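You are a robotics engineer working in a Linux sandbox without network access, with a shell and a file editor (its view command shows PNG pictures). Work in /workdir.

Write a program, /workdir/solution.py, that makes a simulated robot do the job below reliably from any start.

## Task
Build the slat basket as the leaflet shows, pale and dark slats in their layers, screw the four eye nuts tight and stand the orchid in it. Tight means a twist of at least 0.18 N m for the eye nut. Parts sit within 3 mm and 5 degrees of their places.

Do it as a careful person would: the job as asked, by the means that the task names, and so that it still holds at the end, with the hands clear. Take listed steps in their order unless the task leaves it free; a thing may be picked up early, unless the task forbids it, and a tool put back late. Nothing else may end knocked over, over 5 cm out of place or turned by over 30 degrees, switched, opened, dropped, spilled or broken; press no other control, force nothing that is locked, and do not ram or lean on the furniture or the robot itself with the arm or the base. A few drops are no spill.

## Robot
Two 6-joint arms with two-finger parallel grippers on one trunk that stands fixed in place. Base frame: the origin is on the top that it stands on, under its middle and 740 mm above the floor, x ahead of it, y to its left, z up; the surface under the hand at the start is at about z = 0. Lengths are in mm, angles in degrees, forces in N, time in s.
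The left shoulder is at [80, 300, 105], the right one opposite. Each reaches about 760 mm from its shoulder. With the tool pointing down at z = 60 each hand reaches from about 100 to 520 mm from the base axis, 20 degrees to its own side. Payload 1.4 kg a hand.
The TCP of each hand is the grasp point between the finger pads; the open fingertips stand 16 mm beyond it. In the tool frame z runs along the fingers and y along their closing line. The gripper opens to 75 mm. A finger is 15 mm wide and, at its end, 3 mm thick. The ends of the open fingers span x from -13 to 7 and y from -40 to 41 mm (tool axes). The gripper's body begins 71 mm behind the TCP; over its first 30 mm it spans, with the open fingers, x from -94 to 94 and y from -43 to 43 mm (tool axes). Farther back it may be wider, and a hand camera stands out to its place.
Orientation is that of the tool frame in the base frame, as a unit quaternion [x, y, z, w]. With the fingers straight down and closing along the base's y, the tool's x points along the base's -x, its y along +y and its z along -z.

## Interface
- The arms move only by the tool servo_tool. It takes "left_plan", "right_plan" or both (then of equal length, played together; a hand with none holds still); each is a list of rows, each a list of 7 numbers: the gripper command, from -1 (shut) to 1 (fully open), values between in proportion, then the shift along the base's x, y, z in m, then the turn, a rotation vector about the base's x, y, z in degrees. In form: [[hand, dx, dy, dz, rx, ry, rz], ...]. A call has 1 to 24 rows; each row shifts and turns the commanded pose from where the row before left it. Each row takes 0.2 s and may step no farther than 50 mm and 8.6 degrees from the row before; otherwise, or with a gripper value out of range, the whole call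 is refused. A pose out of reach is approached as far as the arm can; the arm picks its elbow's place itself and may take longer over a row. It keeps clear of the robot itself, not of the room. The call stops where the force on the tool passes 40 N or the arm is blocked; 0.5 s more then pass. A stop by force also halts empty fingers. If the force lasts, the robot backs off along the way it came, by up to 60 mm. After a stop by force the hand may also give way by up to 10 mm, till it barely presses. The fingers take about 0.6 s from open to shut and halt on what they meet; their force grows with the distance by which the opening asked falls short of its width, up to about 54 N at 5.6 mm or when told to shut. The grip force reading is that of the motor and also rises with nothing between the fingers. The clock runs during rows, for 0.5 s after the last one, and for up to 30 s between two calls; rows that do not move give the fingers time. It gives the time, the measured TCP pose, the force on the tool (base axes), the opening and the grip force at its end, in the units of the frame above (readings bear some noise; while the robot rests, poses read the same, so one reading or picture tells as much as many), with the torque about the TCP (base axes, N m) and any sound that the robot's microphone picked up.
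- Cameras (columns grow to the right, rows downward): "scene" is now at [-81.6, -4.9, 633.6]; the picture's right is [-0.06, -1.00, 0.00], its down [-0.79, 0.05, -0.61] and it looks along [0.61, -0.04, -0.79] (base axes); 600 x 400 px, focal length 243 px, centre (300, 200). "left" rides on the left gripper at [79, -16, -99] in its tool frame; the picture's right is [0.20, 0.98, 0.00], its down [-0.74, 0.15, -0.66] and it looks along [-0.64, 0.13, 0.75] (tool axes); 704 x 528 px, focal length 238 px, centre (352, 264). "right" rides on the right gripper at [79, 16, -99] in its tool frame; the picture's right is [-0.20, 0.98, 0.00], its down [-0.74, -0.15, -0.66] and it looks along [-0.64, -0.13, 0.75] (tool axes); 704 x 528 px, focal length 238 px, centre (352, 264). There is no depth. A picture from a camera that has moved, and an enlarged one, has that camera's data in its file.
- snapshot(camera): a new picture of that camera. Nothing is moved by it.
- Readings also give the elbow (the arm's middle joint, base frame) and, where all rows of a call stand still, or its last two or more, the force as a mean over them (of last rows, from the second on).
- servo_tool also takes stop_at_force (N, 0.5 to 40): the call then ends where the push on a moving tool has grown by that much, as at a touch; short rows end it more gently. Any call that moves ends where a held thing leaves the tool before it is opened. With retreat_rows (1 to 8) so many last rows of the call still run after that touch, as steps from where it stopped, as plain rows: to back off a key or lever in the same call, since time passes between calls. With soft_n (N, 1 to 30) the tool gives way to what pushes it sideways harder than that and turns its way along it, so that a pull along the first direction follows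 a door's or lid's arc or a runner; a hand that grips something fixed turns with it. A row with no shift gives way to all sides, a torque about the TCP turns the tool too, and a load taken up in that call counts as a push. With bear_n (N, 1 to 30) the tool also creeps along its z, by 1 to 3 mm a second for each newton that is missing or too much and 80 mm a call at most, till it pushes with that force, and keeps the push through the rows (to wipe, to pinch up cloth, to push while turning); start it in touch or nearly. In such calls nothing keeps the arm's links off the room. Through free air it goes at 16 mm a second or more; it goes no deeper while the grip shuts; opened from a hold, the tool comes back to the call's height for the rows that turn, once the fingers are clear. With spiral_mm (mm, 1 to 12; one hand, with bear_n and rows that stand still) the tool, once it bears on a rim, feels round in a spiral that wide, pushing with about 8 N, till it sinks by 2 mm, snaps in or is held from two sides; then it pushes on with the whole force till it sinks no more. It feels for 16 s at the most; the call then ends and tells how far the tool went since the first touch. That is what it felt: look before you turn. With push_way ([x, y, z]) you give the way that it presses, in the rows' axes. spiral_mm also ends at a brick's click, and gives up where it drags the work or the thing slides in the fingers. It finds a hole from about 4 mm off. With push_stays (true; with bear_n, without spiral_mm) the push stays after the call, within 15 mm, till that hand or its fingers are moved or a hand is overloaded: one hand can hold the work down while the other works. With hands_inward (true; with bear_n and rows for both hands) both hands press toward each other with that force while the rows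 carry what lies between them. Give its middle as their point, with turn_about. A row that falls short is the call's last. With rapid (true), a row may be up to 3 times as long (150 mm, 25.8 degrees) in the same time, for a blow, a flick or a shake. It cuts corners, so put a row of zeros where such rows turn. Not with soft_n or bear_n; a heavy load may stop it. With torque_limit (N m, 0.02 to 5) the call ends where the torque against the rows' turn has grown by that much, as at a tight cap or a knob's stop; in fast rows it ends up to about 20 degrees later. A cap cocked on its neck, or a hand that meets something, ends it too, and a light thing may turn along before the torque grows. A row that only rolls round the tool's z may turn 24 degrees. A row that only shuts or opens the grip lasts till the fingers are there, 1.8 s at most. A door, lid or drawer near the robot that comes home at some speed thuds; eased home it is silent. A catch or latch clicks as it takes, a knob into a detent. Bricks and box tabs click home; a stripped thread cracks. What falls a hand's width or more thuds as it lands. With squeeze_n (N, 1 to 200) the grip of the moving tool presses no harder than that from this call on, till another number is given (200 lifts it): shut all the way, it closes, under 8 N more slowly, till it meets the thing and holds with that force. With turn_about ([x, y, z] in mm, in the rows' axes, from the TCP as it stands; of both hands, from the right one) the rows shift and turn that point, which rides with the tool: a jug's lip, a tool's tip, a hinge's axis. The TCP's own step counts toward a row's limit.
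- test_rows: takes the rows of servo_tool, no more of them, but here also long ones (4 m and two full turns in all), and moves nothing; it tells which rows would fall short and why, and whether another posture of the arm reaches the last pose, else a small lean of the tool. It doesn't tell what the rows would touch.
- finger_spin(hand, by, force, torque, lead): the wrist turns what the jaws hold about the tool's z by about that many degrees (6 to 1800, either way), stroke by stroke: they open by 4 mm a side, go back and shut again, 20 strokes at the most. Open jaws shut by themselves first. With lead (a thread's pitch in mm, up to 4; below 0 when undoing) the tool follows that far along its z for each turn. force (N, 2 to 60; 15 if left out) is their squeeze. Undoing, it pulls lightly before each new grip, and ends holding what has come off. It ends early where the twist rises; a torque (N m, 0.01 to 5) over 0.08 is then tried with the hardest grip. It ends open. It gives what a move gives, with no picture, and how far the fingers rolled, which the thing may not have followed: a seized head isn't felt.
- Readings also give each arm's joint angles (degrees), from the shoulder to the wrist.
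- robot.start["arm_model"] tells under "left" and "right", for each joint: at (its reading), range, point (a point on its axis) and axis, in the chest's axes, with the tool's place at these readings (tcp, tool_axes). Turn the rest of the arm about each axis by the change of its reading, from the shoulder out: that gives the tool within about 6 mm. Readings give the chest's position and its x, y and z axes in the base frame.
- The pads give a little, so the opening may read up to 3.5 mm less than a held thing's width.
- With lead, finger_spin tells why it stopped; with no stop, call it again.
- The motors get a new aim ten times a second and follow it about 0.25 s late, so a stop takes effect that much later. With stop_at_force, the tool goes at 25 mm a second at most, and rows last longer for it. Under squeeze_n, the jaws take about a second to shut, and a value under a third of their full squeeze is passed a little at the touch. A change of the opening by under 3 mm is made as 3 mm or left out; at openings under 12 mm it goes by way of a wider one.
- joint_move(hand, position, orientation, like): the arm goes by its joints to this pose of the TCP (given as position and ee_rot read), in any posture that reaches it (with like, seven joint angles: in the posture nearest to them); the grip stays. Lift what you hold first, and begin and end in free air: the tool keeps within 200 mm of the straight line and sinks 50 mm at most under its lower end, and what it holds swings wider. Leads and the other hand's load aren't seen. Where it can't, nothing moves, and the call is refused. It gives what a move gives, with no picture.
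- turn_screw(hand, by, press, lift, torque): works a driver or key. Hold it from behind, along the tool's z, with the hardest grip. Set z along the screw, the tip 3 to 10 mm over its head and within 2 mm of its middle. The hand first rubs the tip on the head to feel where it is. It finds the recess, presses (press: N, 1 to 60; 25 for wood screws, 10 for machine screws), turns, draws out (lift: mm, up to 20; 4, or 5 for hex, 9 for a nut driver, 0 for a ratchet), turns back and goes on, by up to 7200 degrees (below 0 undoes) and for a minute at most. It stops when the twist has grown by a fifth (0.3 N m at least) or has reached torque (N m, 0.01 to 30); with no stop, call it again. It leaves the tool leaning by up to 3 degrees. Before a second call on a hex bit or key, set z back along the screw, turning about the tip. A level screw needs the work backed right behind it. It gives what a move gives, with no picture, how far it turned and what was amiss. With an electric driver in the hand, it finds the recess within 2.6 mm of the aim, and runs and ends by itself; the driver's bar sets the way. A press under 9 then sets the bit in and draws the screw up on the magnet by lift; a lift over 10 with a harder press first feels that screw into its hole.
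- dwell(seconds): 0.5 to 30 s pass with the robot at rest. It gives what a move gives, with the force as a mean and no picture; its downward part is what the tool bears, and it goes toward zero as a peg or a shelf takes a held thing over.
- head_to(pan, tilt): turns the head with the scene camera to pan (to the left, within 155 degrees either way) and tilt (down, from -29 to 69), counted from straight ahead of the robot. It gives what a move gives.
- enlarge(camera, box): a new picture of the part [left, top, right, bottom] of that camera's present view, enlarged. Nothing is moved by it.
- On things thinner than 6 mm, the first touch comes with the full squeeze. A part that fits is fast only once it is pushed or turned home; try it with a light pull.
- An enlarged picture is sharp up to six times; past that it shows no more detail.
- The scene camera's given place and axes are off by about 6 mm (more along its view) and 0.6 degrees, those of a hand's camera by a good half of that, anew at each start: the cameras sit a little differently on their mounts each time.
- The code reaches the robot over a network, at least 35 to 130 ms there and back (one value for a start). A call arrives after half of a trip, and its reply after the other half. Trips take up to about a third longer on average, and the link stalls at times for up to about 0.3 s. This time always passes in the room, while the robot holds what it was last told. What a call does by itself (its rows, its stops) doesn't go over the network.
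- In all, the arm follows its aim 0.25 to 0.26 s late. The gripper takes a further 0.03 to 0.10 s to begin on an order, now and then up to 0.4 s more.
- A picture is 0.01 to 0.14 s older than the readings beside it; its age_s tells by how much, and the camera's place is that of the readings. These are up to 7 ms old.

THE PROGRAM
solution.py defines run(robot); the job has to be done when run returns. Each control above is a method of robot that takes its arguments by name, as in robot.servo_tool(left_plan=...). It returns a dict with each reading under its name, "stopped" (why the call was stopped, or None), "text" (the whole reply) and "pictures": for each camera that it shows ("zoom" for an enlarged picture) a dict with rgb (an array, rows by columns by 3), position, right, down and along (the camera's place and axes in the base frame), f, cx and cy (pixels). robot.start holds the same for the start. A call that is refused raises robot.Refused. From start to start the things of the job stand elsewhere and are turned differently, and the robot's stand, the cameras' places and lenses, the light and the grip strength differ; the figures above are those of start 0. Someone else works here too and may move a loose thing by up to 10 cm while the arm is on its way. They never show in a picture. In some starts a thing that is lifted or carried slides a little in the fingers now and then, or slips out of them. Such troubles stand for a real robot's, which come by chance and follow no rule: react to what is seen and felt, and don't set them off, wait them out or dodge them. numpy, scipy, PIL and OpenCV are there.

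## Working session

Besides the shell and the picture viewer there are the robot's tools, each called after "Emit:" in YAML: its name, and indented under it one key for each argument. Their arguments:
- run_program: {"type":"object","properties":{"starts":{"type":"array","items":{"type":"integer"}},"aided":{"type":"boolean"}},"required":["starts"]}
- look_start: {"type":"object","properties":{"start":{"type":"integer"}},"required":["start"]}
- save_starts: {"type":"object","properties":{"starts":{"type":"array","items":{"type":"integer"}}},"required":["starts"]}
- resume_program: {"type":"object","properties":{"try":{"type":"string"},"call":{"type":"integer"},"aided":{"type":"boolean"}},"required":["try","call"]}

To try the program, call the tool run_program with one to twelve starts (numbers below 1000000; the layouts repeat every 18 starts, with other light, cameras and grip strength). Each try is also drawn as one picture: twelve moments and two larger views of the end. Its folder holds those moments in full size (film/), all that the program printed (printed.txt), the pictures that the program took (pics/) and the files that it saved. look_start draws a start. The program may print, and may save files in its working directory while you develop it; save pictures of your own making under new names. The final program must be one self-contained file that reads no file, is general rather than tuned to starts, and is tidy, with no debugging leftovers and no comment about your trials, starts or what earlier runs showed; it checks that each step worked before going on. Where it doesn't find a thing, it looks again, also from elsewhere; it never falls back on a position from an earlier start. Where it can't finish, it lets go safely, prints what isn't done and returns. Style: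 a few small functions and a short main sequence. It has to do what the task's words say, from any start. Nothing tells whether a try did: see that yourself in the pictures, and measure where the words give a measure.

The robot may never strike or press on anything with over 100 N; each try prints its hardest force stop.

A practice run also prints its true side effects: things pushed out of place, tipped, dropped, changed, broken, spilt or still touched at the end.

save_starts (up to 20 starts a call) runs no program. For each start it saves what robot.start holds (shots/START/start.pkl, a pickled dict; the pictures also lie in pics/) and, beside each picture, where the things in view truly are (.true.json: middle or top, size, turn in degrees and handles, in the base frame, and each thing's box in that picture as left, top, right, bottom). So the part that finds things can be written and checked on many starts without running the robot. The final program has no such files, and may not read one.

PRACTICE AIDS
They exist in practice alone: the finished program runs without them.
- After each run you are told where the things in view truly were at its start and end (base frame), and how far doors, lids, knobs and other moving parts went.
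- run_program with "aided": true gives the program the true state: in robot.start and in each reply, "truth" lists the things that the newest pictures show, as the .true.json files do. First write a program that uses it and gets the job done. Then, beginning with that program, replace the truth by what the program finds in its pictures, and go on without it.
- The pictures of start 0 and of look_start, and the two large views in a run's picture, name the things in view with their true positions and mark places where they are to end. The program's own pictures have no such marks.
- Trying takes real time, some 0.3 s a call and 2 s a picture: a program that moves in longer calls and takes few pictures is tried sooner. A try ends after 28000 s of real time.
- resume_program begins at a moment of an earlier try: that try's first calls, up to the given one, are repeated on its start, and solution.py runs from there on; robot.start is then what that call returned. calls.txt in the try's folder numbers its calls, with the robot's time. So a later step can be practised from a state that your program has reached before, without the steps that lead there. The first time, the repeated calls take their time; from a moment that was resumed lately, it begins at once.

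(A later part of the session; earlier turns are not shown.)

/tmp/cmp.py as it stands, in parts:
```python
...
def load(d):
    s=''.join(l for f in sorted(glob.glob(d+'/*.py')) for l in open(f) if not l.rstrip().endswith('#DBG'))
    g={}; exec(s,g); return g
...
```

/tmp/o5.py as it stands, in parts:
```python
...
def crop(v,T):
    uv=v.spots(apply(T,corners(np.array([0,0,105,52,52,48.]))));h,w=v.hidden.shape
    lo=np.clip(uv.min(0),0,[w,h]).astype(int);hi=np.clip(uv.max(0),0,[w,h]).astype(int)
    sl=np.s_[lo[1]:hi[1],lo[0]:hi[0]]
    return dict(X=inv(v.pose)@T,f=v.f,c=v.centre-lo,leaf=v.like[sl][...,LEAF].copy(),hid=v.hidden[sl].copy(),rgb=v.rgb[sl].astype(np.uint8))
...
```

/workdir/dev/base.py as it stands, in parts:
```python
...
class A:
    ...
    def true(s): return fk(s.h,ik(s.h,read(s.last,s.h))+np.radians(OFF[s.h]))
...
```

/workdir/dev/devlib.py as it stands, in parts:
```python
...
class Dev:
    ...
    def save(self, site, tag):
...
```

Emit:
run_program:
  starts: [1009,1011,1014,1018,1020,1022,1012,1025,1008,1013,1017,1021]
  aided: false

```text
start 1009: the program ran to its end; ended at 2438 s after 1207 calls; force stops 0; side effects: none; picture: runs/040_start1009/film.png
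truly, at the start (base frame, mm): pale slat middle [531.0, 204.0, 7.0], turned -87.0 degrees; pale slat middle [310.0, 37.0, 7.0], turned -10.0 degrees; pale slat middle [218.0, 139.0, 7.0], turned -5.0 degrees; pale slat middle [290.0, 91.0, 7.0], turned 1.0 degrees; dark slat middle [249.0, -279.0, 7.0], turned -22.0 degrees; dark slat middle [517.0, -356.0, 7.0], turned 94.0 degrees; dark slat middle [308.0, -351.0, 7.0], turned -2.0 degrees; dark slat middle [235.0, -408.0, 7.0], turned -168.0 degrees; pale slat middle [327.0, 272.0, 7.0], turned 2.0 degrees; pale slat middle [480.0, 312.0, 7.0], turned -83.0 degrees; pale slat middle [470.0, 117.0, 7.0], turned -84.0 degrees; pale slat middle [389.0, 398.0, 7.0], turned -63.0 degrees; dark slat middle [339.0, -464.0, 7.0], turned 3.0 degrees; dark slat middle [316.0, -566.0, 7.0], turned 144.0 degrees; basket orchid middle [450.0, -543.0, 72.0], turned -100.0 degrees; eye nut middle [661.0, -402.0, 7.0], turned -93.0 degrees
truly, at the end (base frame, mm): pale slat middle [316.0, -104.0, 100.0], turned -91.0 degrees; pale slat middle [378.0, -168.0, 30.0], turned -1.0 degrees; pale slat middle [441.0, -107.0, 44.0], turned 89.0 degrees; pale slat middle [380.0, -43.0, 30.0], turned -1.0 degrees; dark slat middle [379.0, -44.0, 58.0], turned -1.0 degrees; dark slat middle [379.0, -43.0, 114.0], turned 179.0 degrees; dark slat middle [440.0, -107.0, 72.0], turned 89.0 degrees; dark slat middle [376.0, -168.0, 58.0], turned 179.0 degrees; pale slat middle [376.0, -168.0, 86.0], turned 179.0 degrees; pale slat middle [440.0, -107.0, 100.0], turned 89.0 degrees; pale slat middle [317.0, -105.0, 44.0], turned -91.0 degrees; pale slat middle [380.0, -43.0, 86.0], turned -1.0 degrees; dark slat middle [316.0, -105.0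, 72.0], turned 89.0 degrees; dark slat middle [376.0, -167.0, 114.0], turned 179.0 degrees; basket orchid middle [378.0, -102.0, 108.0], turned 89.0 degrees; eye nut middle [439.0, -168.0, 140.0], turned 105.0 degrees
Trouble: the left arm was stopped: stopped in row 5 (left hand): the held thing left the tool; the commanded pose is now the measured one

start 1011: the program ran to its end; ended at 2364 s after 1133 calls; force stops 0; side effects: none; picture: runs/040_start1011/film.png
truly, at the start (base frame, mm): pale slat middle [244.0, -59.0, 7.0], turned 13.0 degrees; pale slat middle [228.0, 3.0, 7.0], turned -179.0 degrees; pale slat middle [316.0, 40.0, 7.0], turned 0.0 degrees; pale slat middle [308.0, 83.0, 7.0], turned -4.0 degrees; dark slat middle [283.0, -359.0, 7.0], turned 5.0 degrees; dark slat middle [309.0, -413.0, 7.0], turned 4.0 degrees; dark slat middle [307.0, -464.0, 7.0], turned 7.0 degrees; dark slat middle [303.0, -514.0, 7.0], turned -3.0 degrees; pale slat middle [193.0, 145.0, 7.0], turned -5.0 degrees; pale slat middle [256.0, 265.0, 7.0], turned 176.0 degrees; pale slat middle [438.0, 64.0, 7.0], turned 94.0 degrees; pale slat middle [519.0, -30.0, 7.0], turned -91.0 degrees; dark slat middle [270.0, -646.0, 7.0], turned -32.0 degrees; dark slat middle [437.0, -404.0, 7.0], turned 103.0 degrees; basket orchid middle [472.0, -681.0, 72.0], turned -26.0 degrees; eye nut middle [539.0, -579.0, 7.0], turned 139.0 degrees
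truly, at the end (base frame, mm): pale slat middle [379.0, -143.0, 30.0], turned -1.0 degrees; pale slat middle [441.0, -206.0, 44.0], turned -91.0 degrees; pale slat middle [317.0, -205.0, 44.0], turned 89.0 degrees; dark slat middle [378.0, -144.0, 58.0], turned -1.0 degrees; dark slat middle [440.0, -207.0, 72.0], turned 90.0 degrees; dark slat middle [316.0, -205.0, 72.0], turned 89.0 degrees; pale slat middle [317.0, -205.0, 100.0], turned 89.0 degrees; pale slat middle [379.0, -144.0, 86.0], turned -1.0 degrees; pale slat middle [440.0, -207.0, 100.0], turned -91.0 degrees; dark slat middle [377.0, -267.0, 114.0], turned -1.0 degrees; dark slat middle [379.0, -143.0, 114.0], turned 179.0 degrees; basket orchid middle [377.0, -205.0, 108.0], turned 89.0 degrees; eye nut middle [317.0, -142.0, 140.0], turned -149.0 degrees; eye nut middle [439.0, -268.0, 140.0], turned 104.0 degrees; blue nozzle middle [258.0, 520.0, 14.0], turned -90.0 degrees; orange nozzle middle [168.0, 535.0, 14.0], turned -90.0 degrees

start 1014: the program ran to its end; ended at 2233 s after 1099 calls; force stops 0; side effects: none; picture: runs/040_start1014/film.png
truly, at the start (base frame, mm): pale slat middle [191.0, -164.0, 7.0], turned 70.0 degrees; pale slat middle [258.0, 35.0, 7.0], turned -165.0 degrees; pale slat middle [318.0, 120.0, 7.0], turned 18.0 degrees; pale slat middle [327.0, 199.0, 7.0], turned 6.0 degrees; dark slat middle [296.0, -275.0, 7.0], turned -3.0 degrees; dark slat middle [323.0, -317.0, 7.0], turned 0.0 degrees; dark slat middle [247.0, -371.0, 7.0], turned -7.0 degrees; dark slat middle [321.0, -469.0, 7.0], turned -155.0 degrees; pale slat middle [465.0, 303.0, 7.0], turned -145.0 degrees; pale slat middle [256.0, 386.0, 7.0], turned -101.0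 degrees; pale slat middle [447.0, 101.0, 7.0], turned -84.0 degrees; pale slat middle [494.0, 127.0, 7.0], turned -88.0 degrees; dark slat middle [360.0, -557.0, 7.0], turned -7.0 degrees; dark slat middle [449.0, -361.0, 7.0], turned -88.0 degrees; basket orchid middle [558.0, -535.0, 72.0], turned -43.0 degrees; eye nut middle [378.0, -623.0, 7.0], turned -91.0 degrees
truly, at the end (base frame, mm): pale slat middle [441.0, -105.0, 44.0], turned 89.0 degrees; pale slat middle [377.0, -168.0, 30.0], turned 179.0 degrees; pale slat middle [379.0, -44.0, 30.0], turned -1.0 degrees; pale slat middle [378.0, -168.0, 86.0], turned -1.0 degrees; dark slat middle [378.0, -168.0, 58.0], turned -1.0 degrees; dark slat middle [380.0, -44.0, 58.0], turned -1.0 degrees; dark slat middle [380.0, -44.0, 114.0], turned -1.0 degrees; dark slat middle [440.0, -107.0, 72.0], turned -91.0 degrees; pale slat middle [317.0, -104.0, 100.0], turned 89.0 degrees; pale slat middle [441.0, -106.0, 100.0], turned 89.0 degrees; pale slat middle [316.0, -104.0, 44.0], turned -90.0 degrees; pale slat middle [380.0, -43.0, 86.0], turned -1.0 degrees; dark slat middle [378.0, -168.0, 114.0], turned -1.0 degrees; dark slat middle [317.0, -105.0, 72.0], turned 89.0 degrees; basket orchid middle [377.0, -103.0, 108.0], turned 90.0 degrees; eye nut middle [317.0, -42.0, 140.0], turned -146.0 degrees

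start 1018: the program ran to its end; ended at 2409 s after 1110 calls; force stops 0; side effects: none; picture: runs/040_start1018/film.png
truly, at the start (base frame, mm): pale slat middle [302.0, 56.0, 7.0], turned -1.0 degrees; pale slat middle [254.0, 103.0, 7.0], turned 7.0 degrees; pale slat middle [323.0, 155.0, 7.0], turned -1.0 degrees; pale slat middle [237.0, 246.0, 7.0], turned 13.0 degrees; dark slat middle [322.0, -278.0, 7.0], turned 1.0 degrees; dark slat middle [333.0, -322.0, 7.0], turned 1.0 degrees; dark slat middle [310.0, -366.0, 7.0], turned 2.0 degrees; dark slat middle [285.0, -556.0, 7.0], turned 38.0 degrees; pale slat middle [379.0, 370.0, 7.0], turned 1.0 degrees; pale slat middle [271.0, 314.0, 7.0], turned -10.0 degrees; pale slat middle [453.0, 97.0, 7.0], turned -84.0 degrees; pale slat middle [498.0, 96.0, 7.0], turned -92.0 degrees; dark slat middle [323.0, -465.0, 7.0], turned 0.0 degrees; dark slat middle [490.0, -307.0, 7.0], turned -105.0 degrees; basket orchid middle [543.0, -492.0, 72.0], turned 18.0 degrees; eye nut middle [352.0, -422.0, 7.0], turned 16.0 degrees
truly, at the end (base frame, mm): pale slat middle [377.0, -168.0, 30.0], turned -1.0 degrees; pale slat middle [380.0, -43.0, 30.0], turned -1.0 degrees; pale slat middle [377.0, -168.0, 86.0], turned -1.0 degrees; pale slat middle [441.0, -107.0, 100.0], turned 89.0 degrees; dark slat middle [378.0, -43.0, 114.0], turned -1.0 degrees; dark slat middle [380.0, -43.0, 58.0], turned -1.0 degrees; dark slat middle [378.0, -168.0, 58.0], turned -1.0 degrees; dark slat middle [316.0, -105.0, 72.0], turned 89.0 degrees; pale slat middle [380.0, -42.0, 86.0], turned -1.0 degrees; pale slat middle [316.0, -103.0, 100.0], turned -91.0 degrees; pale slat middle [440.0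, -106.0, 44.0], turned -91.0 degrees; pale slat middle [316.0, -103.0, 44.0], turned -90.0 degrees; dark slat middle [441.0, -107.0, 72.0], turned 89.0 degrees; dark slat middle [377.0, -168.0, 114.0], turned 179.0 degrees; basket orchid middle [379.0, -101.0, 108.0], turned 91.0 degrees; eye nut middle [317.0, -42.0, 140.0], turned -148.0 degrees

start 1020: the program ran to its end; ended at 2657 s after 1246 calls; force stops 0; side effects: none; picture: runs/040_start1020/film.png
truly, at the start (base frame, mm): pale slat middle [337.0, 155.0, 7.0], turned 170.0 degrees; pale slat middle [323.0, 105.0, 7.0], turned 1.0 degrees; pale slat middle [410.0, 374.0, 7.0], turned 155.0 degrees; pale slat middle [323.0, 205.0, 7.0], turned -1.0 degrees; dark slat middle [250.0, -250.0, 7.0], turned 16.0 degrees; dark slat middle [266.0, -315.0, 7.0], turned 3.0 degrees; dark slat middle [283.0, -367.0, 7.0], turned 2.0 degrees; dark slat middle [315.0, -409.0, 7.0], turned -2.0 degrees; pale slat middle [425.0, 264.0, 7.0], turned -8.0 degrees; pale slat middle [192.0, 298.0, 7.0], turned 49.0 degrees; pale slat middle [465.0, 135.0, 7.0], turned -93.0 degrees; pale slat middle [215.0, 34.0, 7.0], turned 18.0 degrees; dark slat middle [327.0, -550.0, 7.0], turned 92.0 degrees; dark slat middle [440.0, -357.0, 7.0], turned -80.0 degrees; basket orchid middle [656.0, -400.0, 72.0], turned -66.0 degrees; eye nut middle [191.0, -161.0, 7.0], turned 20.0 degrees
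truly, at the end (base frame, mm): pale slat middle [440.0, -105.0, 44.0], turned 89.0 degrees; pale slat middle [379.0, -43.0, 30.0], turned -2.0 degrees; pale slat middle [440.0, -106.0, 100.0], turned 89.0 degrees; pale slat middle [316.0, -103.0, 44.0], turned -91.0 degrees; dark slat middle [315.0, -105.0, 72.0], turned 89.0 degrees; dark slat middle [380.0, -44.0, 114.0], turned -1.0 degrees; dark slat middle [377.0, -168.0, 58.0], turned -1.0 degrees; dark slat middle [377.0, -168.0, 114.0], turned 179.0 degrees; pale slat middle [380.0, -43.0, 86.0], turned -1.0 degrees; pale slat middle [316.0, -104.0, 100.0], turned -91.0 degrees; pale slat middle [376.0, -168.0, 86.0], turned 179.0 degrees; pale slat middle [377.0, -168.0, 30.0], turned -1.0 degrees; dark slat middle [379.0, -43.0, 58.0], turned 179.0 degrees; dark slat middle [440.0, -107.0, 72.0], turned 89.0 degrees; basket orchid middle [377.0, -102.0, 108.0], turned 90.0 degrees; eye nut middle [315.0, -166.0, 140.0], turned 22.0 degrees
Trouble: the right arm was stopped: stopped in row 8 (right hand): the held thing left the tool; the commanded pose is now the measured one
Trouble: the right arm was stopped: stopped in row 11 (right hand): the held thing left the tool; the commanded pose is now the measured one

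start 1022: the program ran to its end; ended at 2455 s after 1170 calls; force stops 0; side effects: none; picture: runs/040_start1022/film.png
truly, at the start (base frame, mm): pale slat middle [276.0, 43.0, 7.0], turned 18.0 degrees; pale slat middle [327.0, 112.0, 7.0], turned -2.0 degrees; pale slat middle [322.0, 160.0, 7.0], turned -4.0 degrees; pale slat middle [241.0, 231.0, 7.0], turned -166.0 degrees; dark slat middle [320.0, -239.0, 7.0], turned 7.0 degrees; dark slat middle [236.0, -295.0, 7.0], turned 10.0 degrees; dark slat middle [336.0, -357.0, 7.0], turned -1.0 degrees; dark slat middle [225.0, -409.0, 7.0], turned 12.0 degrees; pale slat middle [479.0, 349.0, 7.0], turned -54.0 degrees; pale slat middle [259.0, 323.0, 7.0], turned -2.0 degrees; pale slat middle [451.0, 135.0, 7.0], turned -92.0 degrees; pale slat middle [507.0, 142.0, 7.0], turned 79.0 degrees; dark slat middle [281.0, -533.0, 7.0], turned -120.0 degrees; dark slat middle [460.0, -332.0, 7.0], turned -76.0 degrees; basket orchid middle [548.0, -388.0, 72.0], turned -168.0 degrees; eye nut middle [482.0, 24.0, 7.0], turned -134.0 degrees
truly, at the end (base frame, mm): pale slat middle [378.0, -168.0, 30.0], turned -1.0 degrees; pale slat middle [379.0, -43.0, 30.0], turned -1.0 degrees; pale slat middle [440.0, -107.0, 44.0], turned 89.0 degrees; pale slat middle [378.0, -168.0, 86.0], turned 179.0 degrees; dark slat middle [317.0, -104.0, 72.0], turned 89.0 degrees; dark slat middle [379.0, -44.0, 114.0], turned -1.0 degrees; dark slat middle [378.0, -44.0, 58.0], turned -1.0 degrees; dark slat middle [377.0, -168.0, 58.0], turned -1.0 degrees; pale slat middle [380.0, -43.0, 86.0], turned -1.0 degrees; pale slat middle [317.0, -105.0, 100.0], turned -91.0 degrees; pale slat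 middle [317.0, -103.0, 44.0], turned -91.0 degrees; pale slat middle [440.0, -107.0, 100.0], turned 89.0 degrees; dark slat middle [439.0, -107.0, 72.0], turned 89.0 degrees; dark slat middle [377.0, -167.0, 114.0], turned -1.0 degrees; basket orchid middle [378.0, -110.0, 108.0], turned -89.0 degrees; eye nut middle [441.0, -44.0, 140.0], turned 67.0 degrees

start 1012: the program ran to its end; ended at 2699 s after 1243 calls; force stops 0; side effects: none; picture: runs/040_start1012/film.png
truly, at the start (base frame, mm): pale slat middle [287.0, -42.0, 7.0], turned 0.0 degrees; pale slat middle [208.0, 16.0, 7.0], turned 5.0 degrees; pale slat middle [444.0, 165.0, 7.0], turned 101.0 degrees; pale slat middle [299.0, 98.0, 7.0], turned -3.0 degrees; dark slat middle [282.0, -328.0, 7.0], turned -9.0 degrees; dark slat middle [271.0, -394.0, 7.0], turned -5.0 degrees; dark slat middle [301.0, -444.0, 7.0], turned 2.0 degrees; dark slat middle [260.0, -506.0, 7.0], turned 1.0 degrees; pale slat middle [323.0, 184.0, 7.0], turned -16.0 degrees; pale slat middle [118.0, 137.0, 7.0], turned -21.0 degrees; pale slat middle [353.0, -87.0, 7.0], turned -1.0 degrees; pale slat middle [508.0, 66.0, 7.0], turned -83.0 degrees; dark slat middle [206.0, -655.0, 7.0], turned -64.0 degrees; dark slat middle [424.0, -494.0, 7.0], turned 100.0 degrees; basket orchid middle [566.0, -604.0, 72.0], turned -79.0 degrees; eye nut middle [406.0, -678.0, 7.0], turned -16.0 degrees
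truly, at the end (base frame, mm): pale slat middle [379.0, -144.0, 30.0], turned -1.0 degrees; pale slat middle [441.0, -207.0, 44.0], turned 89.0 degrees; pale slat middle [317.0, -205.0, 100.0], turned 89.0 degrees; pale slat middle [317.0, -205.0, 44.0], turned 89.0 degrees; dark slat middle [441.0, -207.0, 72.0], turned 89.0 degrees; dark slat middle [378.0, -144.0, 114.0], turned -1.0 degrees; dark slat middle [380.0, -144.0, 58.0], turned -1.0 degrees; dark slat middle [376.0, -268.0, 58.0], turned -1.0 degrees; pale slat middle [379.0, -144.0, 86.0], turned 179.0 degrees; pale slat middle [377.0, -268.0, 86.0], turned 179.0 degrees; pale slat middle [378.0, -268.0, 30.0], turned -1.0 degrees; pale slat middle [440.0, -207.0, 100.0], turned -91.0 degrees; dark slat middle [316.0, -205.0, 72.0], turned 89.0 degrees; dark slat middle [378.0, -268.0, 114.0], turned 179.0 degrees; basket orchid middle [377.0, -203.0, 108.0], turned 89.0 degrees; eye nut middle [439.0, -268.0, 140.0], turned 91.0 degrees

start 1025: the program ran to its end; ended at 2789 s after 1270 calls; force stops 0; side effects: none; picture: runs/040_start1025/film.png
truly, at the start (base frame, mm): pale slat middle [502.0, 277.0, 7.0], turned 74.0 degrees; pale slat middle [296.0, 93.0, 7.0], turned -55.0 degrees; pale slat middle [242.0, 396.0, 7.0], turned 21.0 degrees; dark slat middle [275.0, -234.0, 7.0], turned -2.0 degrees; dark slat middle [315.0, -303.0, 7.0], turned -15.0 degrees; dark slat middle [264.0, -368.0, 7.0], turned 6.0 degrees; dark slat middle [301.0, -433.0, 7.0], turned -1.0 degrees; pale slat middle [205.0, 205.0, 7.0], turned -10.0 degrees; pale slat middle [340.0, 326.0, 7.0], turned 4.0 degrees; pale slat middle [396.0, 173.0, 7.0], turned -82.0 degrees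; pale slat middle [505.0, -1.0, 7.0], turned 102.0 degrees; dark slat middle [217.0, -558.0, 7.0], turned 99.0 degrees; dark slat middle [428.0, -340.0, 7.0], turned -90.0 degrees; basket orchid middle [535.0, -407.0, 72.0], turned -17.0 degrees; eye nut middle [642.0, -406.0, 7.0], turned -126.0 degrees; eye nut middle [601.0, -490.0, 7.0], turned 10.0 degrees
truly, at the end (base frame, mm): pale slat middle [380.0, -43.0, 30.0], turned 179.0 degrees; pale slat middle [440.0, -107.0, 100.0], turned -91.0 degrees; dark slat middle [379.0, -44.0, 114.0], turned -1.0 degrees; dark slat middle [379.0, -44.0, 58.0], turned -1.0 degrees; dark slat middle [440.0, -107.0, 72.0], turned 89.0 degrees; pale slat middle [378.0, -42.0, 86.0], turned -1.0 degrees; pale slat middle [317.0, -103.0, 44.0], turned -91.0 degrees; pale slat middle [440.0, -107.0, 44.0], turned -91.0 degrees; pale slat middle [316.0, -105.0, 100.0], turned 89.0 degrees; dark slat middle [317.0, -105.0, 72.0], turned -91.0 degrees; dark slat middle [376.0, -167.0, 114.0], turned 178.0 degrees; basket orchid middle [377.0, -104.0, 108.0], turned 89.0 degrees; eye nut middle [441.0, -44.0, 140.0], turned 93.0 degrees; eye nut middle [439.0, -168.0, 140.0], turned 108.0 degrees; eye nut middle [317.0, -42.0, 140.0], turned -150.0 degrees; blue nozzle middle [258.0, 620.0, 14.0], turned -90.0 degrees
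Trouble: no eye nut can be gripped
Trouble: no eye nut can be gripped

start 1008: the program ran to its end; ended at 2660 s after 1220 calls; force stops 0; side effects: none; picture: runs/040_start1008/film.png
truly, at the start (base frame, mm): pale slat middle [278.0, 14.0, 7.0], turned 4.0 degrees; pale slat middle [362.0, 109.0, 7.0], turned -6.0 degrees; pale slat middle [331.0, 155.0, 7.0], turned 2.0 degrees; pale slat middle [302.0, 203.0, 7.0], turned 179.0 degrees; dark slat middle [182.0, -151.0, 7.0], turned -82.0 degrees; dark slat middle [311.0, -293.0, 7.0], turned -9.0 degrees; dark slat middle [298.0, -364.0, 7.0], turned -5.0 degrees; dark slat middle [266.0, -424.0, 7.0], turned -5.0 degrees; pale slat middle [270.0, 254.0, 7.0], turned 10.0 degrees; pale slat middle [363.0, 314.0, 7.0], turned -3.0 degrees; pale slat middle [426.0, 399.0, 7.0], turned 1.0 degrees; pale slat middle [511.0, 158.0, 7.0], turned -101.0 degrees; dark slat middle [262.0, -506.0, 7.0], turned 178.0 degrees; dark slat middle [472.0, -551.0, 7.0], turned 10.0 degrees; basket orchid middle [612.0, -359.0, 72.0], turned -1.0 degrees; eye nut middle [539.0, -442.0, 7.0], turned 162.0 degrees
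truly, at the end (base frame, mm): pale slat middle [378.0, -168.0, 86.0], turned -1.0 degrees; pale slat middle [378.0, -168.0, 30.0], turned -1.0 degrees; pale slat middle [441.0, -106.0, 44.0], turned 89.0 degrees; pale slat middle [316.0, -103.0, 44.0], turned 90.0 degrees; dark slat middle [379.0, -44.0, 114.0], turned 179.0 degrees; dark slat middle [440.0, -107.0, 72.0], turned 90.0 degrees; dark slat middle [379.0, -43.0, 58.0], turned -1.0 degrees; dark slat middle [378.0, -168.0, 58.0], turned -1.0 degrees; pale slat middle [380.0, -43.0, 30.0], turned -1.0 degrees; pale slat middle [379.0, -43.0, 86.0], turned -1.0 degrees; pale slat middle [440.0, -105.0, 100.0], turned -90.0 degrees; pale slat middle [316.0, -105.0, 100.0], turned 89.0 degrees; dark slat middle [317.0, -104.0, 72.0], turned -91.0 degrees; dark slat middle [377.0, -167.0, 114.0], turned -1.0 degrees; basket orchid middle [377.0, -102.0, 108.0], turned 89.0 degrees; eye nut middle [441.0, -44.0, 140.0], turned 80.0 degrees
Trouble: the right arm was stopped: its way is out of reach
Trouble: the right arm was stopped: its way is out of reach

start 1013: the program ran to its end; ended at 2681 s after 1287 calls; force stops 0; side effects: none; picture: runs/040_start1013/film.png
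truly, at the start (base frame, mm): pale slat middle [171.0, -27.0, 7.0], turned -164.0 degrees; pale slat middle [225.0, 110.0, 7.0], turned 6.0 degrees; pale slat middle [300.0, 164.0, 7.0], turned 1.0 degrees; pale slat middle [323.0, 205.0, 7.0], turned -1.0 degrees; dark slat middle [198.0, -226.0, 7.0], turned 0.0 degrees; dark slat middle [207.0, -304.0, 7.0], turned 13.0 degrees; dark slat middle [328.0, -363.0, 7.0], turned -4.0 degrees; dark slat middle [278.0, -539.0, 7.0], turned -154.0 degrees; pale slat middle [155.0, 230.0, 7.0], turned 102.0 degrees; pale slat middle [420.0, 355.0, 7.0], turned 56.0 degrees; pale slat middle [435.0, 85.0, 7.0], turned 85.0 degrees; pale slat middle [499.0, 170.0, 7.0], turned 96.0 degrees; dark slat middle [234.0, -428.0, 7.0], turned 16.0 degrees; dark slat middle [477.0, -405.0, 7.0], turned 2.0 degrees; basket orchid middle [473.0, -479.0, 72.0], turned -14.0 degrees; eye nut middle [360.0, -416.0, 7.0], turned -9.0 degrees
truly, at the end (base frame, mm): pale slat middle [379.0, -44.0, 30.0], turned 179.0 degrees; pale slat middle [377.0, -168.0, 30.0], turned -1.0 degrees; pale slat middle [440.0, -107.0, 44.0], turned 89.0 degrees; pale slat middle [316.0, -103.0, 44.0], turned -90.0 degrees; dark slat middle [316.0, -105.0, 72.0], turned 89.0 degrees; dark slat middle [379.0, -42.0, 114.0], turned -1.0 degrees; dark slat middle [380.0, -44.0, 58.0], turned -1.0 degrees; dark slat middle [439.0, -107.0, 72.0], turned -91.0 degrees; pale slat middle [316.0, -105.0, 100.0], turned 89.0 degrees; pale slat middle [439.0, -106.0, 100.0], turned -91.0 degrees; pale slat middle [377.0, -167.0, 86.0], turned -1.0 degrees; pale slat middle [379.0, -42.0, 86.0], turned 179.0 degrees; dark slat middle [376.0, -168.0, 58.0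], turned -1.0 degrees; dark slat middle [376.0, -168.0, 114.0], turned -1.0 degrees; basket orchid middle [380.0, -100.0, 108.0], turned 90.0 degrees; eye nut middle [439.0, -168.0, 140.0], turned 103.0 degrees
Trouble: the right arm was stopped: stopped in row 10 (right hand): the held thing left the tool; the commanded pose is now the measured one
Trouble: the right arm was stopped: stopped in row 11 (right hand): the held thing left the tool; the commanded pose is now the measured one

start 1017: the program ran to its end; ended at 2243 s after 1100 calls; force stops 0; side effects: none; picture: runs/040_start1017/film.png
truly, at the start (base frame, mm): pale slat middle [212.0, -118.0, 7.0], turned 105.0 degrees; pale slat middle [289.0, 51.0, 7.0], turned -26.0 degrees; pale slat middle [298.0, 130.0, 7.0], turned 7.0 degrees; pale slat middle [335.0, 193.0, 7.0], turned -5.0 degrees; dark slat middle [239.0, -234.0, 7.0], turned 0.0 degrees; dark slat middle [280.0, -308.0, 7.0], turned 5.0 degrees; dark slat middle [293.0, -360.0, 7.0], turned -3.0 degrees; dark slat middle [284.0, -400.0, 7.0], turned 2.0 degrees; pale slat middle [425.0, 287.0, 7.0], turned -179.0 degrees; pale slat middle [455.0, 408.0, 7.0], turned 167.0 degrees; pale slat middle [444.0, 127.0, 7.0], turned -91.0 degrees; pale slat middle [491.0, 108.0, 7.0], turned -96.0 degrees; dark slat middle [253.0, -443.0, 7.0], turned 3.0 degrees; dark slat middle [427.0, -336.0, 7.0], turned -86.0 degrees; basket orchid middle [273.0, -564.0, 72.0], turned 111.0 degrees; eye nut middle [416.0, -230.0, 7.0], turned -85.0 degrees
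truly, at the end (base frame, mm): pale slat middle [379.0, -44.0, 30.0], turned -1.0 degrees; pale slat middle [377.0, -168.0, 30.0], turned -1.0 degrees; pale slat middle [378.0, -168.0, 86.0], turned -1.0 degrees; pale slat middle [316.0, -103.0, 44.0], turned -90.0 degrees; dark slat middle [378.0, -168.0, 58.0], turned -1.0 degrees; dark slat middle [378.0, -168.0, 114.0], turned -1.0 degrees; dark slat middle [316.0, -105.0, 72.0], turned 89.0 degrees; dark slat middle [441.0, -107.0, 72.0], turned 89.0 degrees; pale slat middle [441.0, -106.0, 100.0], turned 89.0 degrees; pale slat middle [317.0, -104.0, 100.0], turned 89.0 degrees; pale slat middle [441.0, -106.0, 44.0], turned -91.0 degrees; pale slat middle [380.0, -43.0, 86.0], turned -1.0 degrees; dark slat middle [380.0, -43.0, 58.0], turned -1.0 degrees; dark slat middle [380.0, -44.0, 114.0], turned -1.0 degrees; basket orchid middle [379.0, -107.0, 108.0], turned -89.0 degrees; eye nut middle [315.0, -166.0, 140.0], turned 28.0 degrees

start 1021: the program ran to its end; ended at 2514 s after 1226 calls; force stops 0; side effects: none; picture: runs/040_start1021/film.png
truly, at the start (base frame, mm): pale slat middle [505.0, -135.0, 7.0], turned 103.0 degrees; pale slat middle [132.0, -89.0, 7.0], turned 16.0 degrees; pale slat middle [344.0, 56.0, 7.0], turned 19.0 degrees; pale slat middle [375.0, 279.0, 7.0], turned 19.0 degrees; dark slat middle [211.0, -251.0, 7.0], turned -103.0 degrees; dark slat middle [304.0, -397.0, 7.0], turned 58.0 degrees; dark slat middle [240.0, -656.0, 7.0], turned -146.0 degrees; dark slat middle [318.0, -523.0, 7.0], turned -6.0 degrees; pale slat middle [222.0, 155.0, 7.0], turned 16.0 degrees; pale slat middle [457.0, 216.0, 7.0], turned -2.0 degrees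; pale slat middle [466.0, 98.0, 7.0], turned 97.0 degrees; pale slat middle [536.0, 101.0, 7.0], turned -88.0 degrees; dark slat middle [323.0, -565.0, 7.0], turned 0.0 degrees; dark slat middle [514.0, -374.0, 7.0], turned -84.0 degrees; basket orchid middle [610.0, -476.0, 72.0], turned -7.0 degrees; eye nut middle [576.0, -581.0, 7.0], turned -1.0 degrees
truly, at the end (base frame, mm): pale slat middle [380.0, -143.0, 30.0], turned -1.0 degrees; pale slat middle [377.0, -268.0, 30.0], turned -1.0 degrees; pale slat middle [440.0, -207.0, 44.0], turned 89.0 degrees; pale slat middle [440.0, -205.0, 100.0], turned -91.0 degrees; dark slat middle [440.0, -207.0, 72.0], turned -91.0 degrees; dark slat middle [376.0, -267.0, 58.0], turned -1.0 degrees; dark slat middle [378.0, -143.0, 58.0], turned -1.0 degrees; dark slat middle [379.0, -143.0, 114.0], turned -1.0 degrees; pale slat middle [379.0, -142.0, 86.0], turned 179.0 degrees; pale slat middle [376.0, -267.0, 86.0], turned -1.0 degrees; pale slat middle [316.0, -204.0, 100.0], turned -91.0 degrees; dark slat middle [316.0, -204.0, 72.0], turned 89.0 degrees; dark slat middle [376.0, -267.0, 114.0], turned -1.0 degrees; basket orchid middle [378.0, -203.0, 108.0], turned 88.0 degrees; eye nut middle [439.0, -268.0, 140.0], turned 93.0 degrees; eye nut middle [315.0, -266.0, 140.0], turned 8.0 degrees
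```

```bash
cd /workdir/runs; ls 040_start1009 040_start1009/film; ls 040_start1009/pics | tail -4; tail -5 040_start1009/calls.txt | cut -c1-300; cat 040_start1009/printed.txt; python3 -c "
from PIL import Image
import glob
for f in sorted(glob.glob('040_start1009/film/*')): print(f, Image.open(f).size)
print(Image.open('040_start1009/film.png').size)"
```

```text
040_start1009:
calls.txt
film
film.png
pics
printed.txt
solution.py

040_start1009/film:
00_0s.png
01_52s.png
02_127s.png
03_215s.png
04_345s.png
05_547s.png
06_838s.png
07_1033s.png
08_1272s.png
09_1568s.png
10_2138s.png
11_2438s.png
970_right.json
970_right.png
978_zoom.json
978_zoom.png
1203 2427.7 s servo_tool
1204 2427.8 s snapshot
1205 2428.9 s servo_tool
1206 2434.5 s servo_tool
1207 2437.8 s servo_tool
Trouble: the left arm was stopped: stopped in row 5 (left hand): the held thing left the tool; the commanded pose is now the measured one
040_start1009/film/00_0s.png (640, 400)
040_start1009/film/01_52s.png (640, 400)
040_start1009/film/02_127s.png (640, 400)
040_start1009/film/03_215s.png (640, 400)
040_start1009/film/04_345s.png (640, 400)
040_start1009/film/05_547s.png (640, 400)
040_start1009/film/06_838s.png (640, 400)
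040_start1009/film/07_1033s.png (640, 400)
040_start1009/film/08_1272s.png (640, 400)
040_start1009/film/09_1568s.png (640, 400)
040_start1009/film/10_2138s.png (640, 400)
040_start1009/film/11_2438s.png (640, 400)
(1280, 1000)
```

View /workdir/runs/040_start1009/film.png

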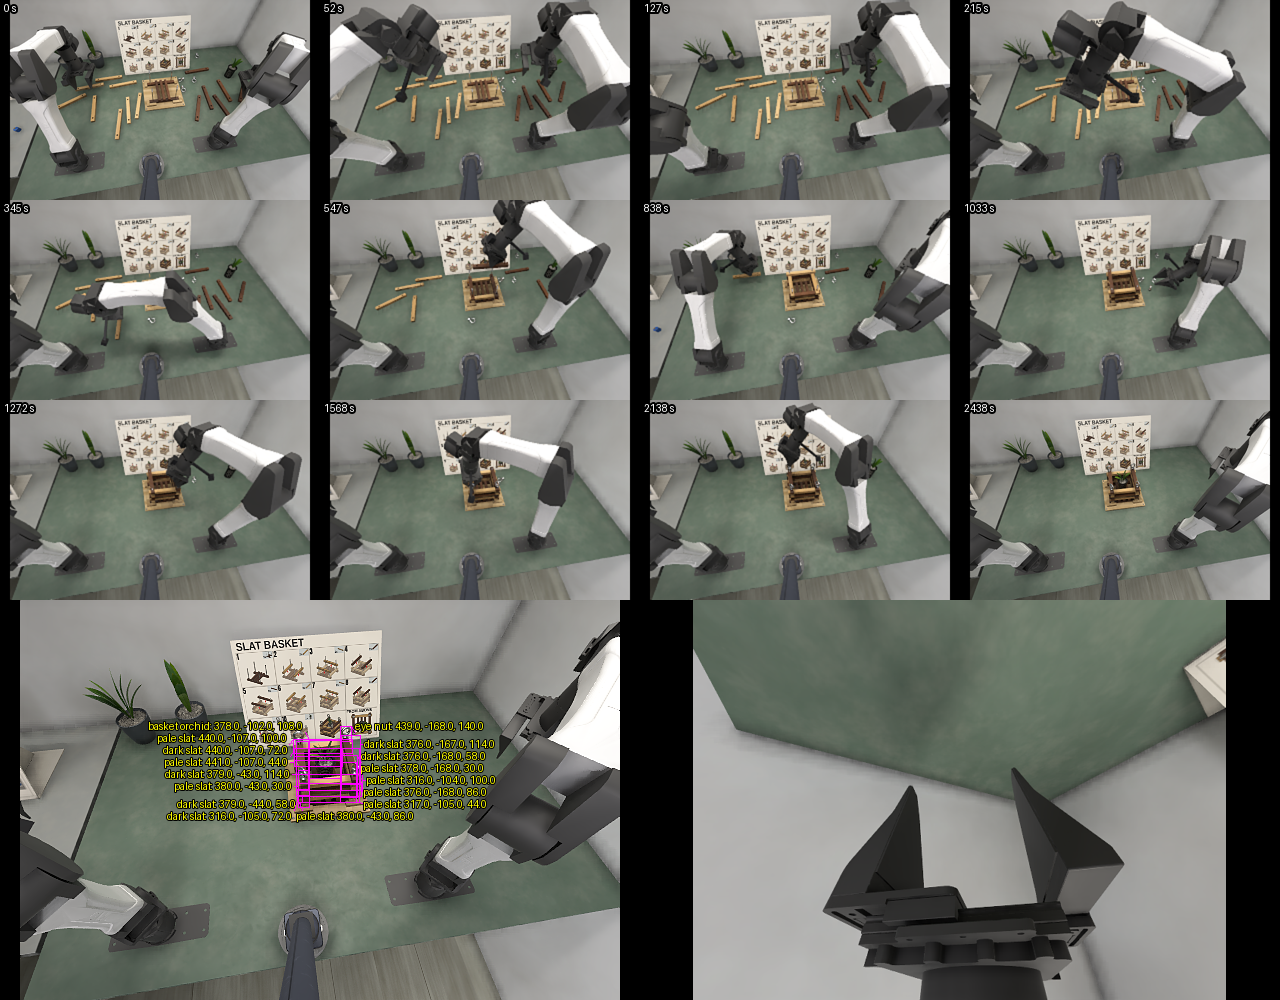

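```bash
cd /workdir/runs; cat > /workdir/dev/ends.py <<'EOF'
import sys,glob,os,numpy as np
from PIL import Image,ImageDraw
run=sys.argv[1]; ds=sorted(glob.glob(f'/workdir/runs/{run}_start*'))
W=Image.new('RGB',(4*400,((len(ds)+3)//4)*330))
for k,d in enumerate(ds):
    im=Image.open(sorted(glob.glob(d+'/film/*'))[-1]).convert('RGB')
    a=np.array(im).astype(int); wood=(a[...,0]-a[...,2]>55)&(a[...,0]>a[...,1]); wood[:130]=0; wood[:,:200]=0; wood[:,480:]=0
    v,u=np.nonzero(wood); cu,cv=int(np.median(u)),int(np.median(v))-14
    t=im.crop((cu-72,cv-60,cu+72,cv+59)).resize((400,330),Image.LANCZOS); ImageDraw.Draw(t).text((3,3),os.path.basename(d),fill=(255,255,0))
    W.paste(t,(k%4*400,k//4*330))
W.save('/tmp/ends.png')
EOF
python3 /workdir/dev/ends.py 040; for d in 040_start*; do echo $d $(grep -c . $d/printed.txt) $(grep -c 'Gave up\|not parked' $d/printed.txt); done
```

```text
040_start1008 2 0
040_start1009 1 0
040_start1011 0 0
040_start1012 0 0
040_start1013 2 0
040_start1014 0 0
040_start1017 0 0
040_start1018 0 0
040_start1020 2 0
040_start1021 0 0
040_start1022 0 0
040_start1025 2 0
```

View /tmp/ends.png

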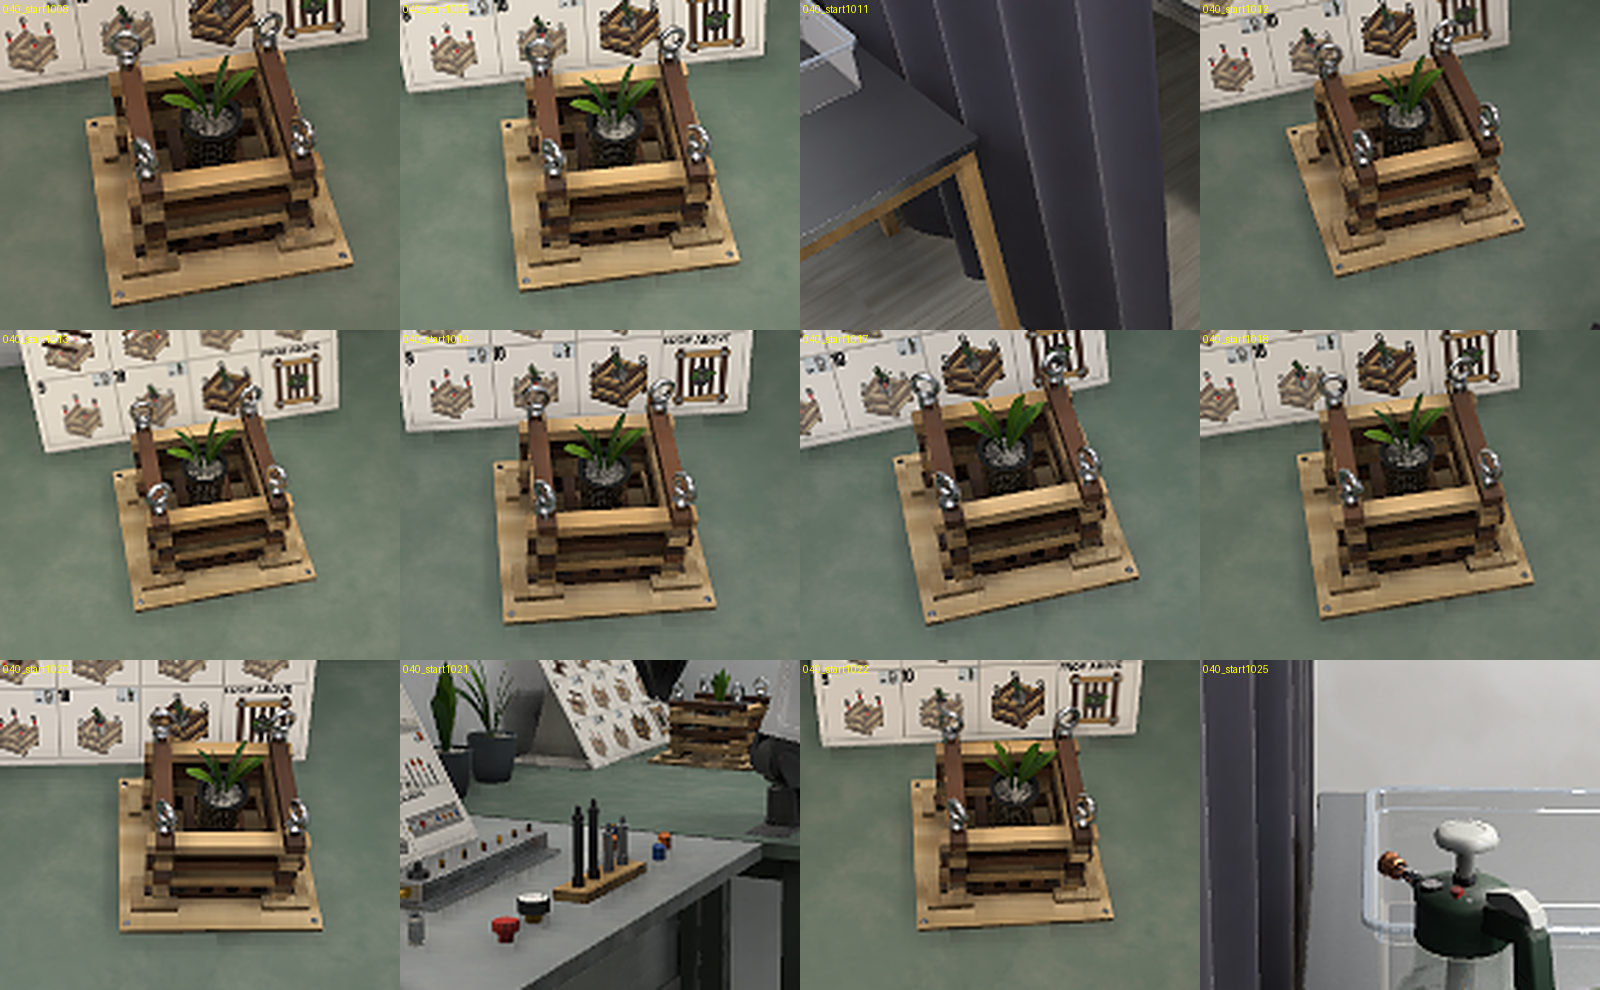

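```bash
cd /workdir/runs; cat > /workdir/dev/ends2.py <<'EOF'
import sys,glob,os,numpy as np
from PIL import Image,ImageDraw
run=sys.argv[1]; ds=[f'/workdir/runs/{run}_start{s}' for s in sys.argv[2:]]
W=Image.new('RGB',(2*704,((len(ds)+1)//2)*528))
for k,d in enumerate(ds):
    f=sorted(glob.glob(d+'/pics/*.png'),key=lambda f:int(os.path.basename(f).split('_')[0]))[-1]
    t=Image.open(f).convert('RGB').resize((704,528)); ImageDraw.Draw(t).text((3,3),os.path.basename(d)+' '+os.path.basename(f),fill=(255,255,0))
    W.paste(t,(k%2*704,k//2*528))
W.save('/tmp/ends.png')
EOF
python3 /workdir/dev/ends2.py 040 1011 1021 1025 1013; python3 -c "
from PIL import Image
im=Image.open('/workdir/start0/pics/000_scene.png'); print(im.size)"; ls /workdir/start0/pics /workdir; ls /workdir/shots | head -30
```

```text
(600, 400)
/workdir:
dev
pics
runs
shots
solution.py
start0

/workdir/start0/pics:
000_left.json
000_left.png
000_right.json
000_right.png
000_scene.json
000_scene.png
0
1
10
11
12
13
14
15
16
17
2
3
4
5
6
7
8
9
```

View /tmp/ends.png

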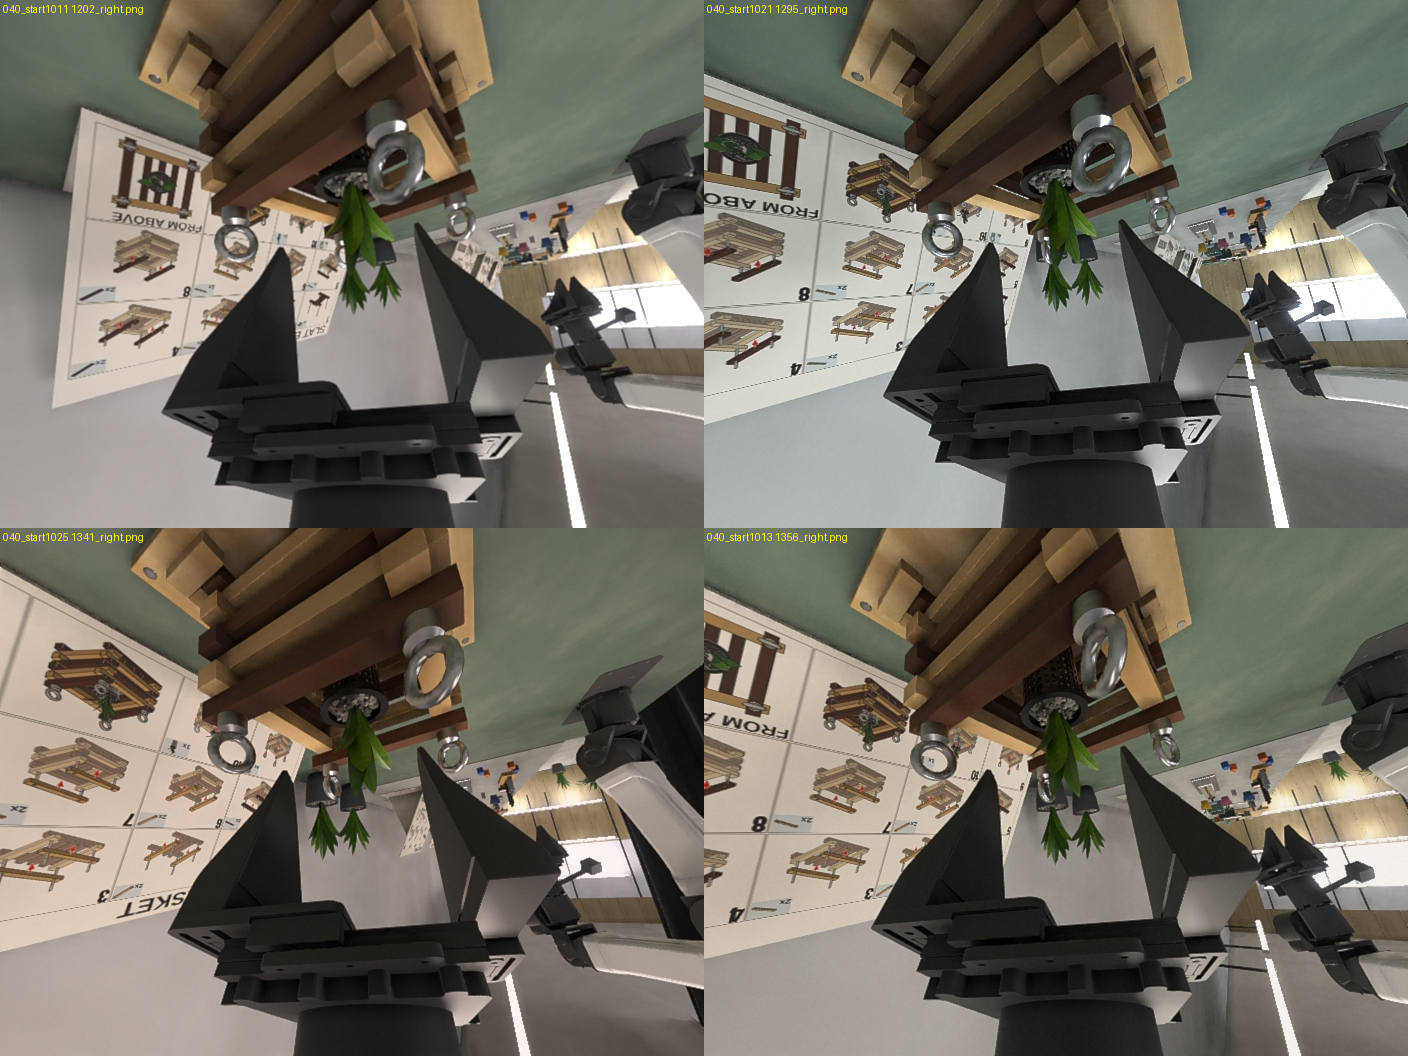

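```bash
cd /workdir; python3 -c "
from PIL import Image
im=Image.open('start0/pics/000_scene.png').convert('RGB')
import numpy as np
a=np.array(im).astype(int); m=(a[...,0]>200)&(a[...,2]>200)&(a[...,1]<80); v,u=np.nonzero(m); print(u.min(),u.max(),v.min(),v.max())
A=im.crop((u.min()-15,v.min()-15,u.max()+15,v.max()+15)); A=A.resize((A.width*7,A.height*7),Image.NEAREST)
im=Image.open('runs/040_start1013/film.png').convert('RGB').crop((0,600,640,1000))
a=np.array(im).astype(int); m=(a[...,0]>200)&(a[...,2]>200)&(a[...,1]<80); v,u=np.nonzero(m)
B=im.crop((u.min()-15,v.min()-15,u.max()+15,v.max()+15)); B=B.resize((B.width*7,B.height*7),Image.NEAREST)
W=Image.new('RGB',(A.width+B.width,max(A.height,B.height))); W.paste(A,(0,0)); W.paste(B,(A.width,0)); W.save('/tmp/m.png')
"; ls shots/0 shots/0/pics; python3 - <<'EOF'
import json,glob
for f in glob.glob('/workdir/shots/0/**/*scene*.true.json',recursive=True):
    d=json.load(open(f)); 
    L=d if isinstance(d,list) else list(d.values())[0]
    print(type(d), d.keys() if isinstance(d,dict) else len(d))
    for t in L:
        if 'slat' not in t.get('name','') : print(t)
EOF
```

```text
148 477 124 288
shots/0:
pics
start.pkl

shots/0/pics:
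000_left.json
000_left.png
000_left.true.json
000_right.json
000_right.png
000_right.true.json
000_scene.json
000_scene.png
000_scene.true.json
<class 'dict'> dict_keys(['time_s', 'things'])Traceback (most recent call last):
  File "<stdin>", line 6, in <module>
TypeError: 'float' object is not iterable
```

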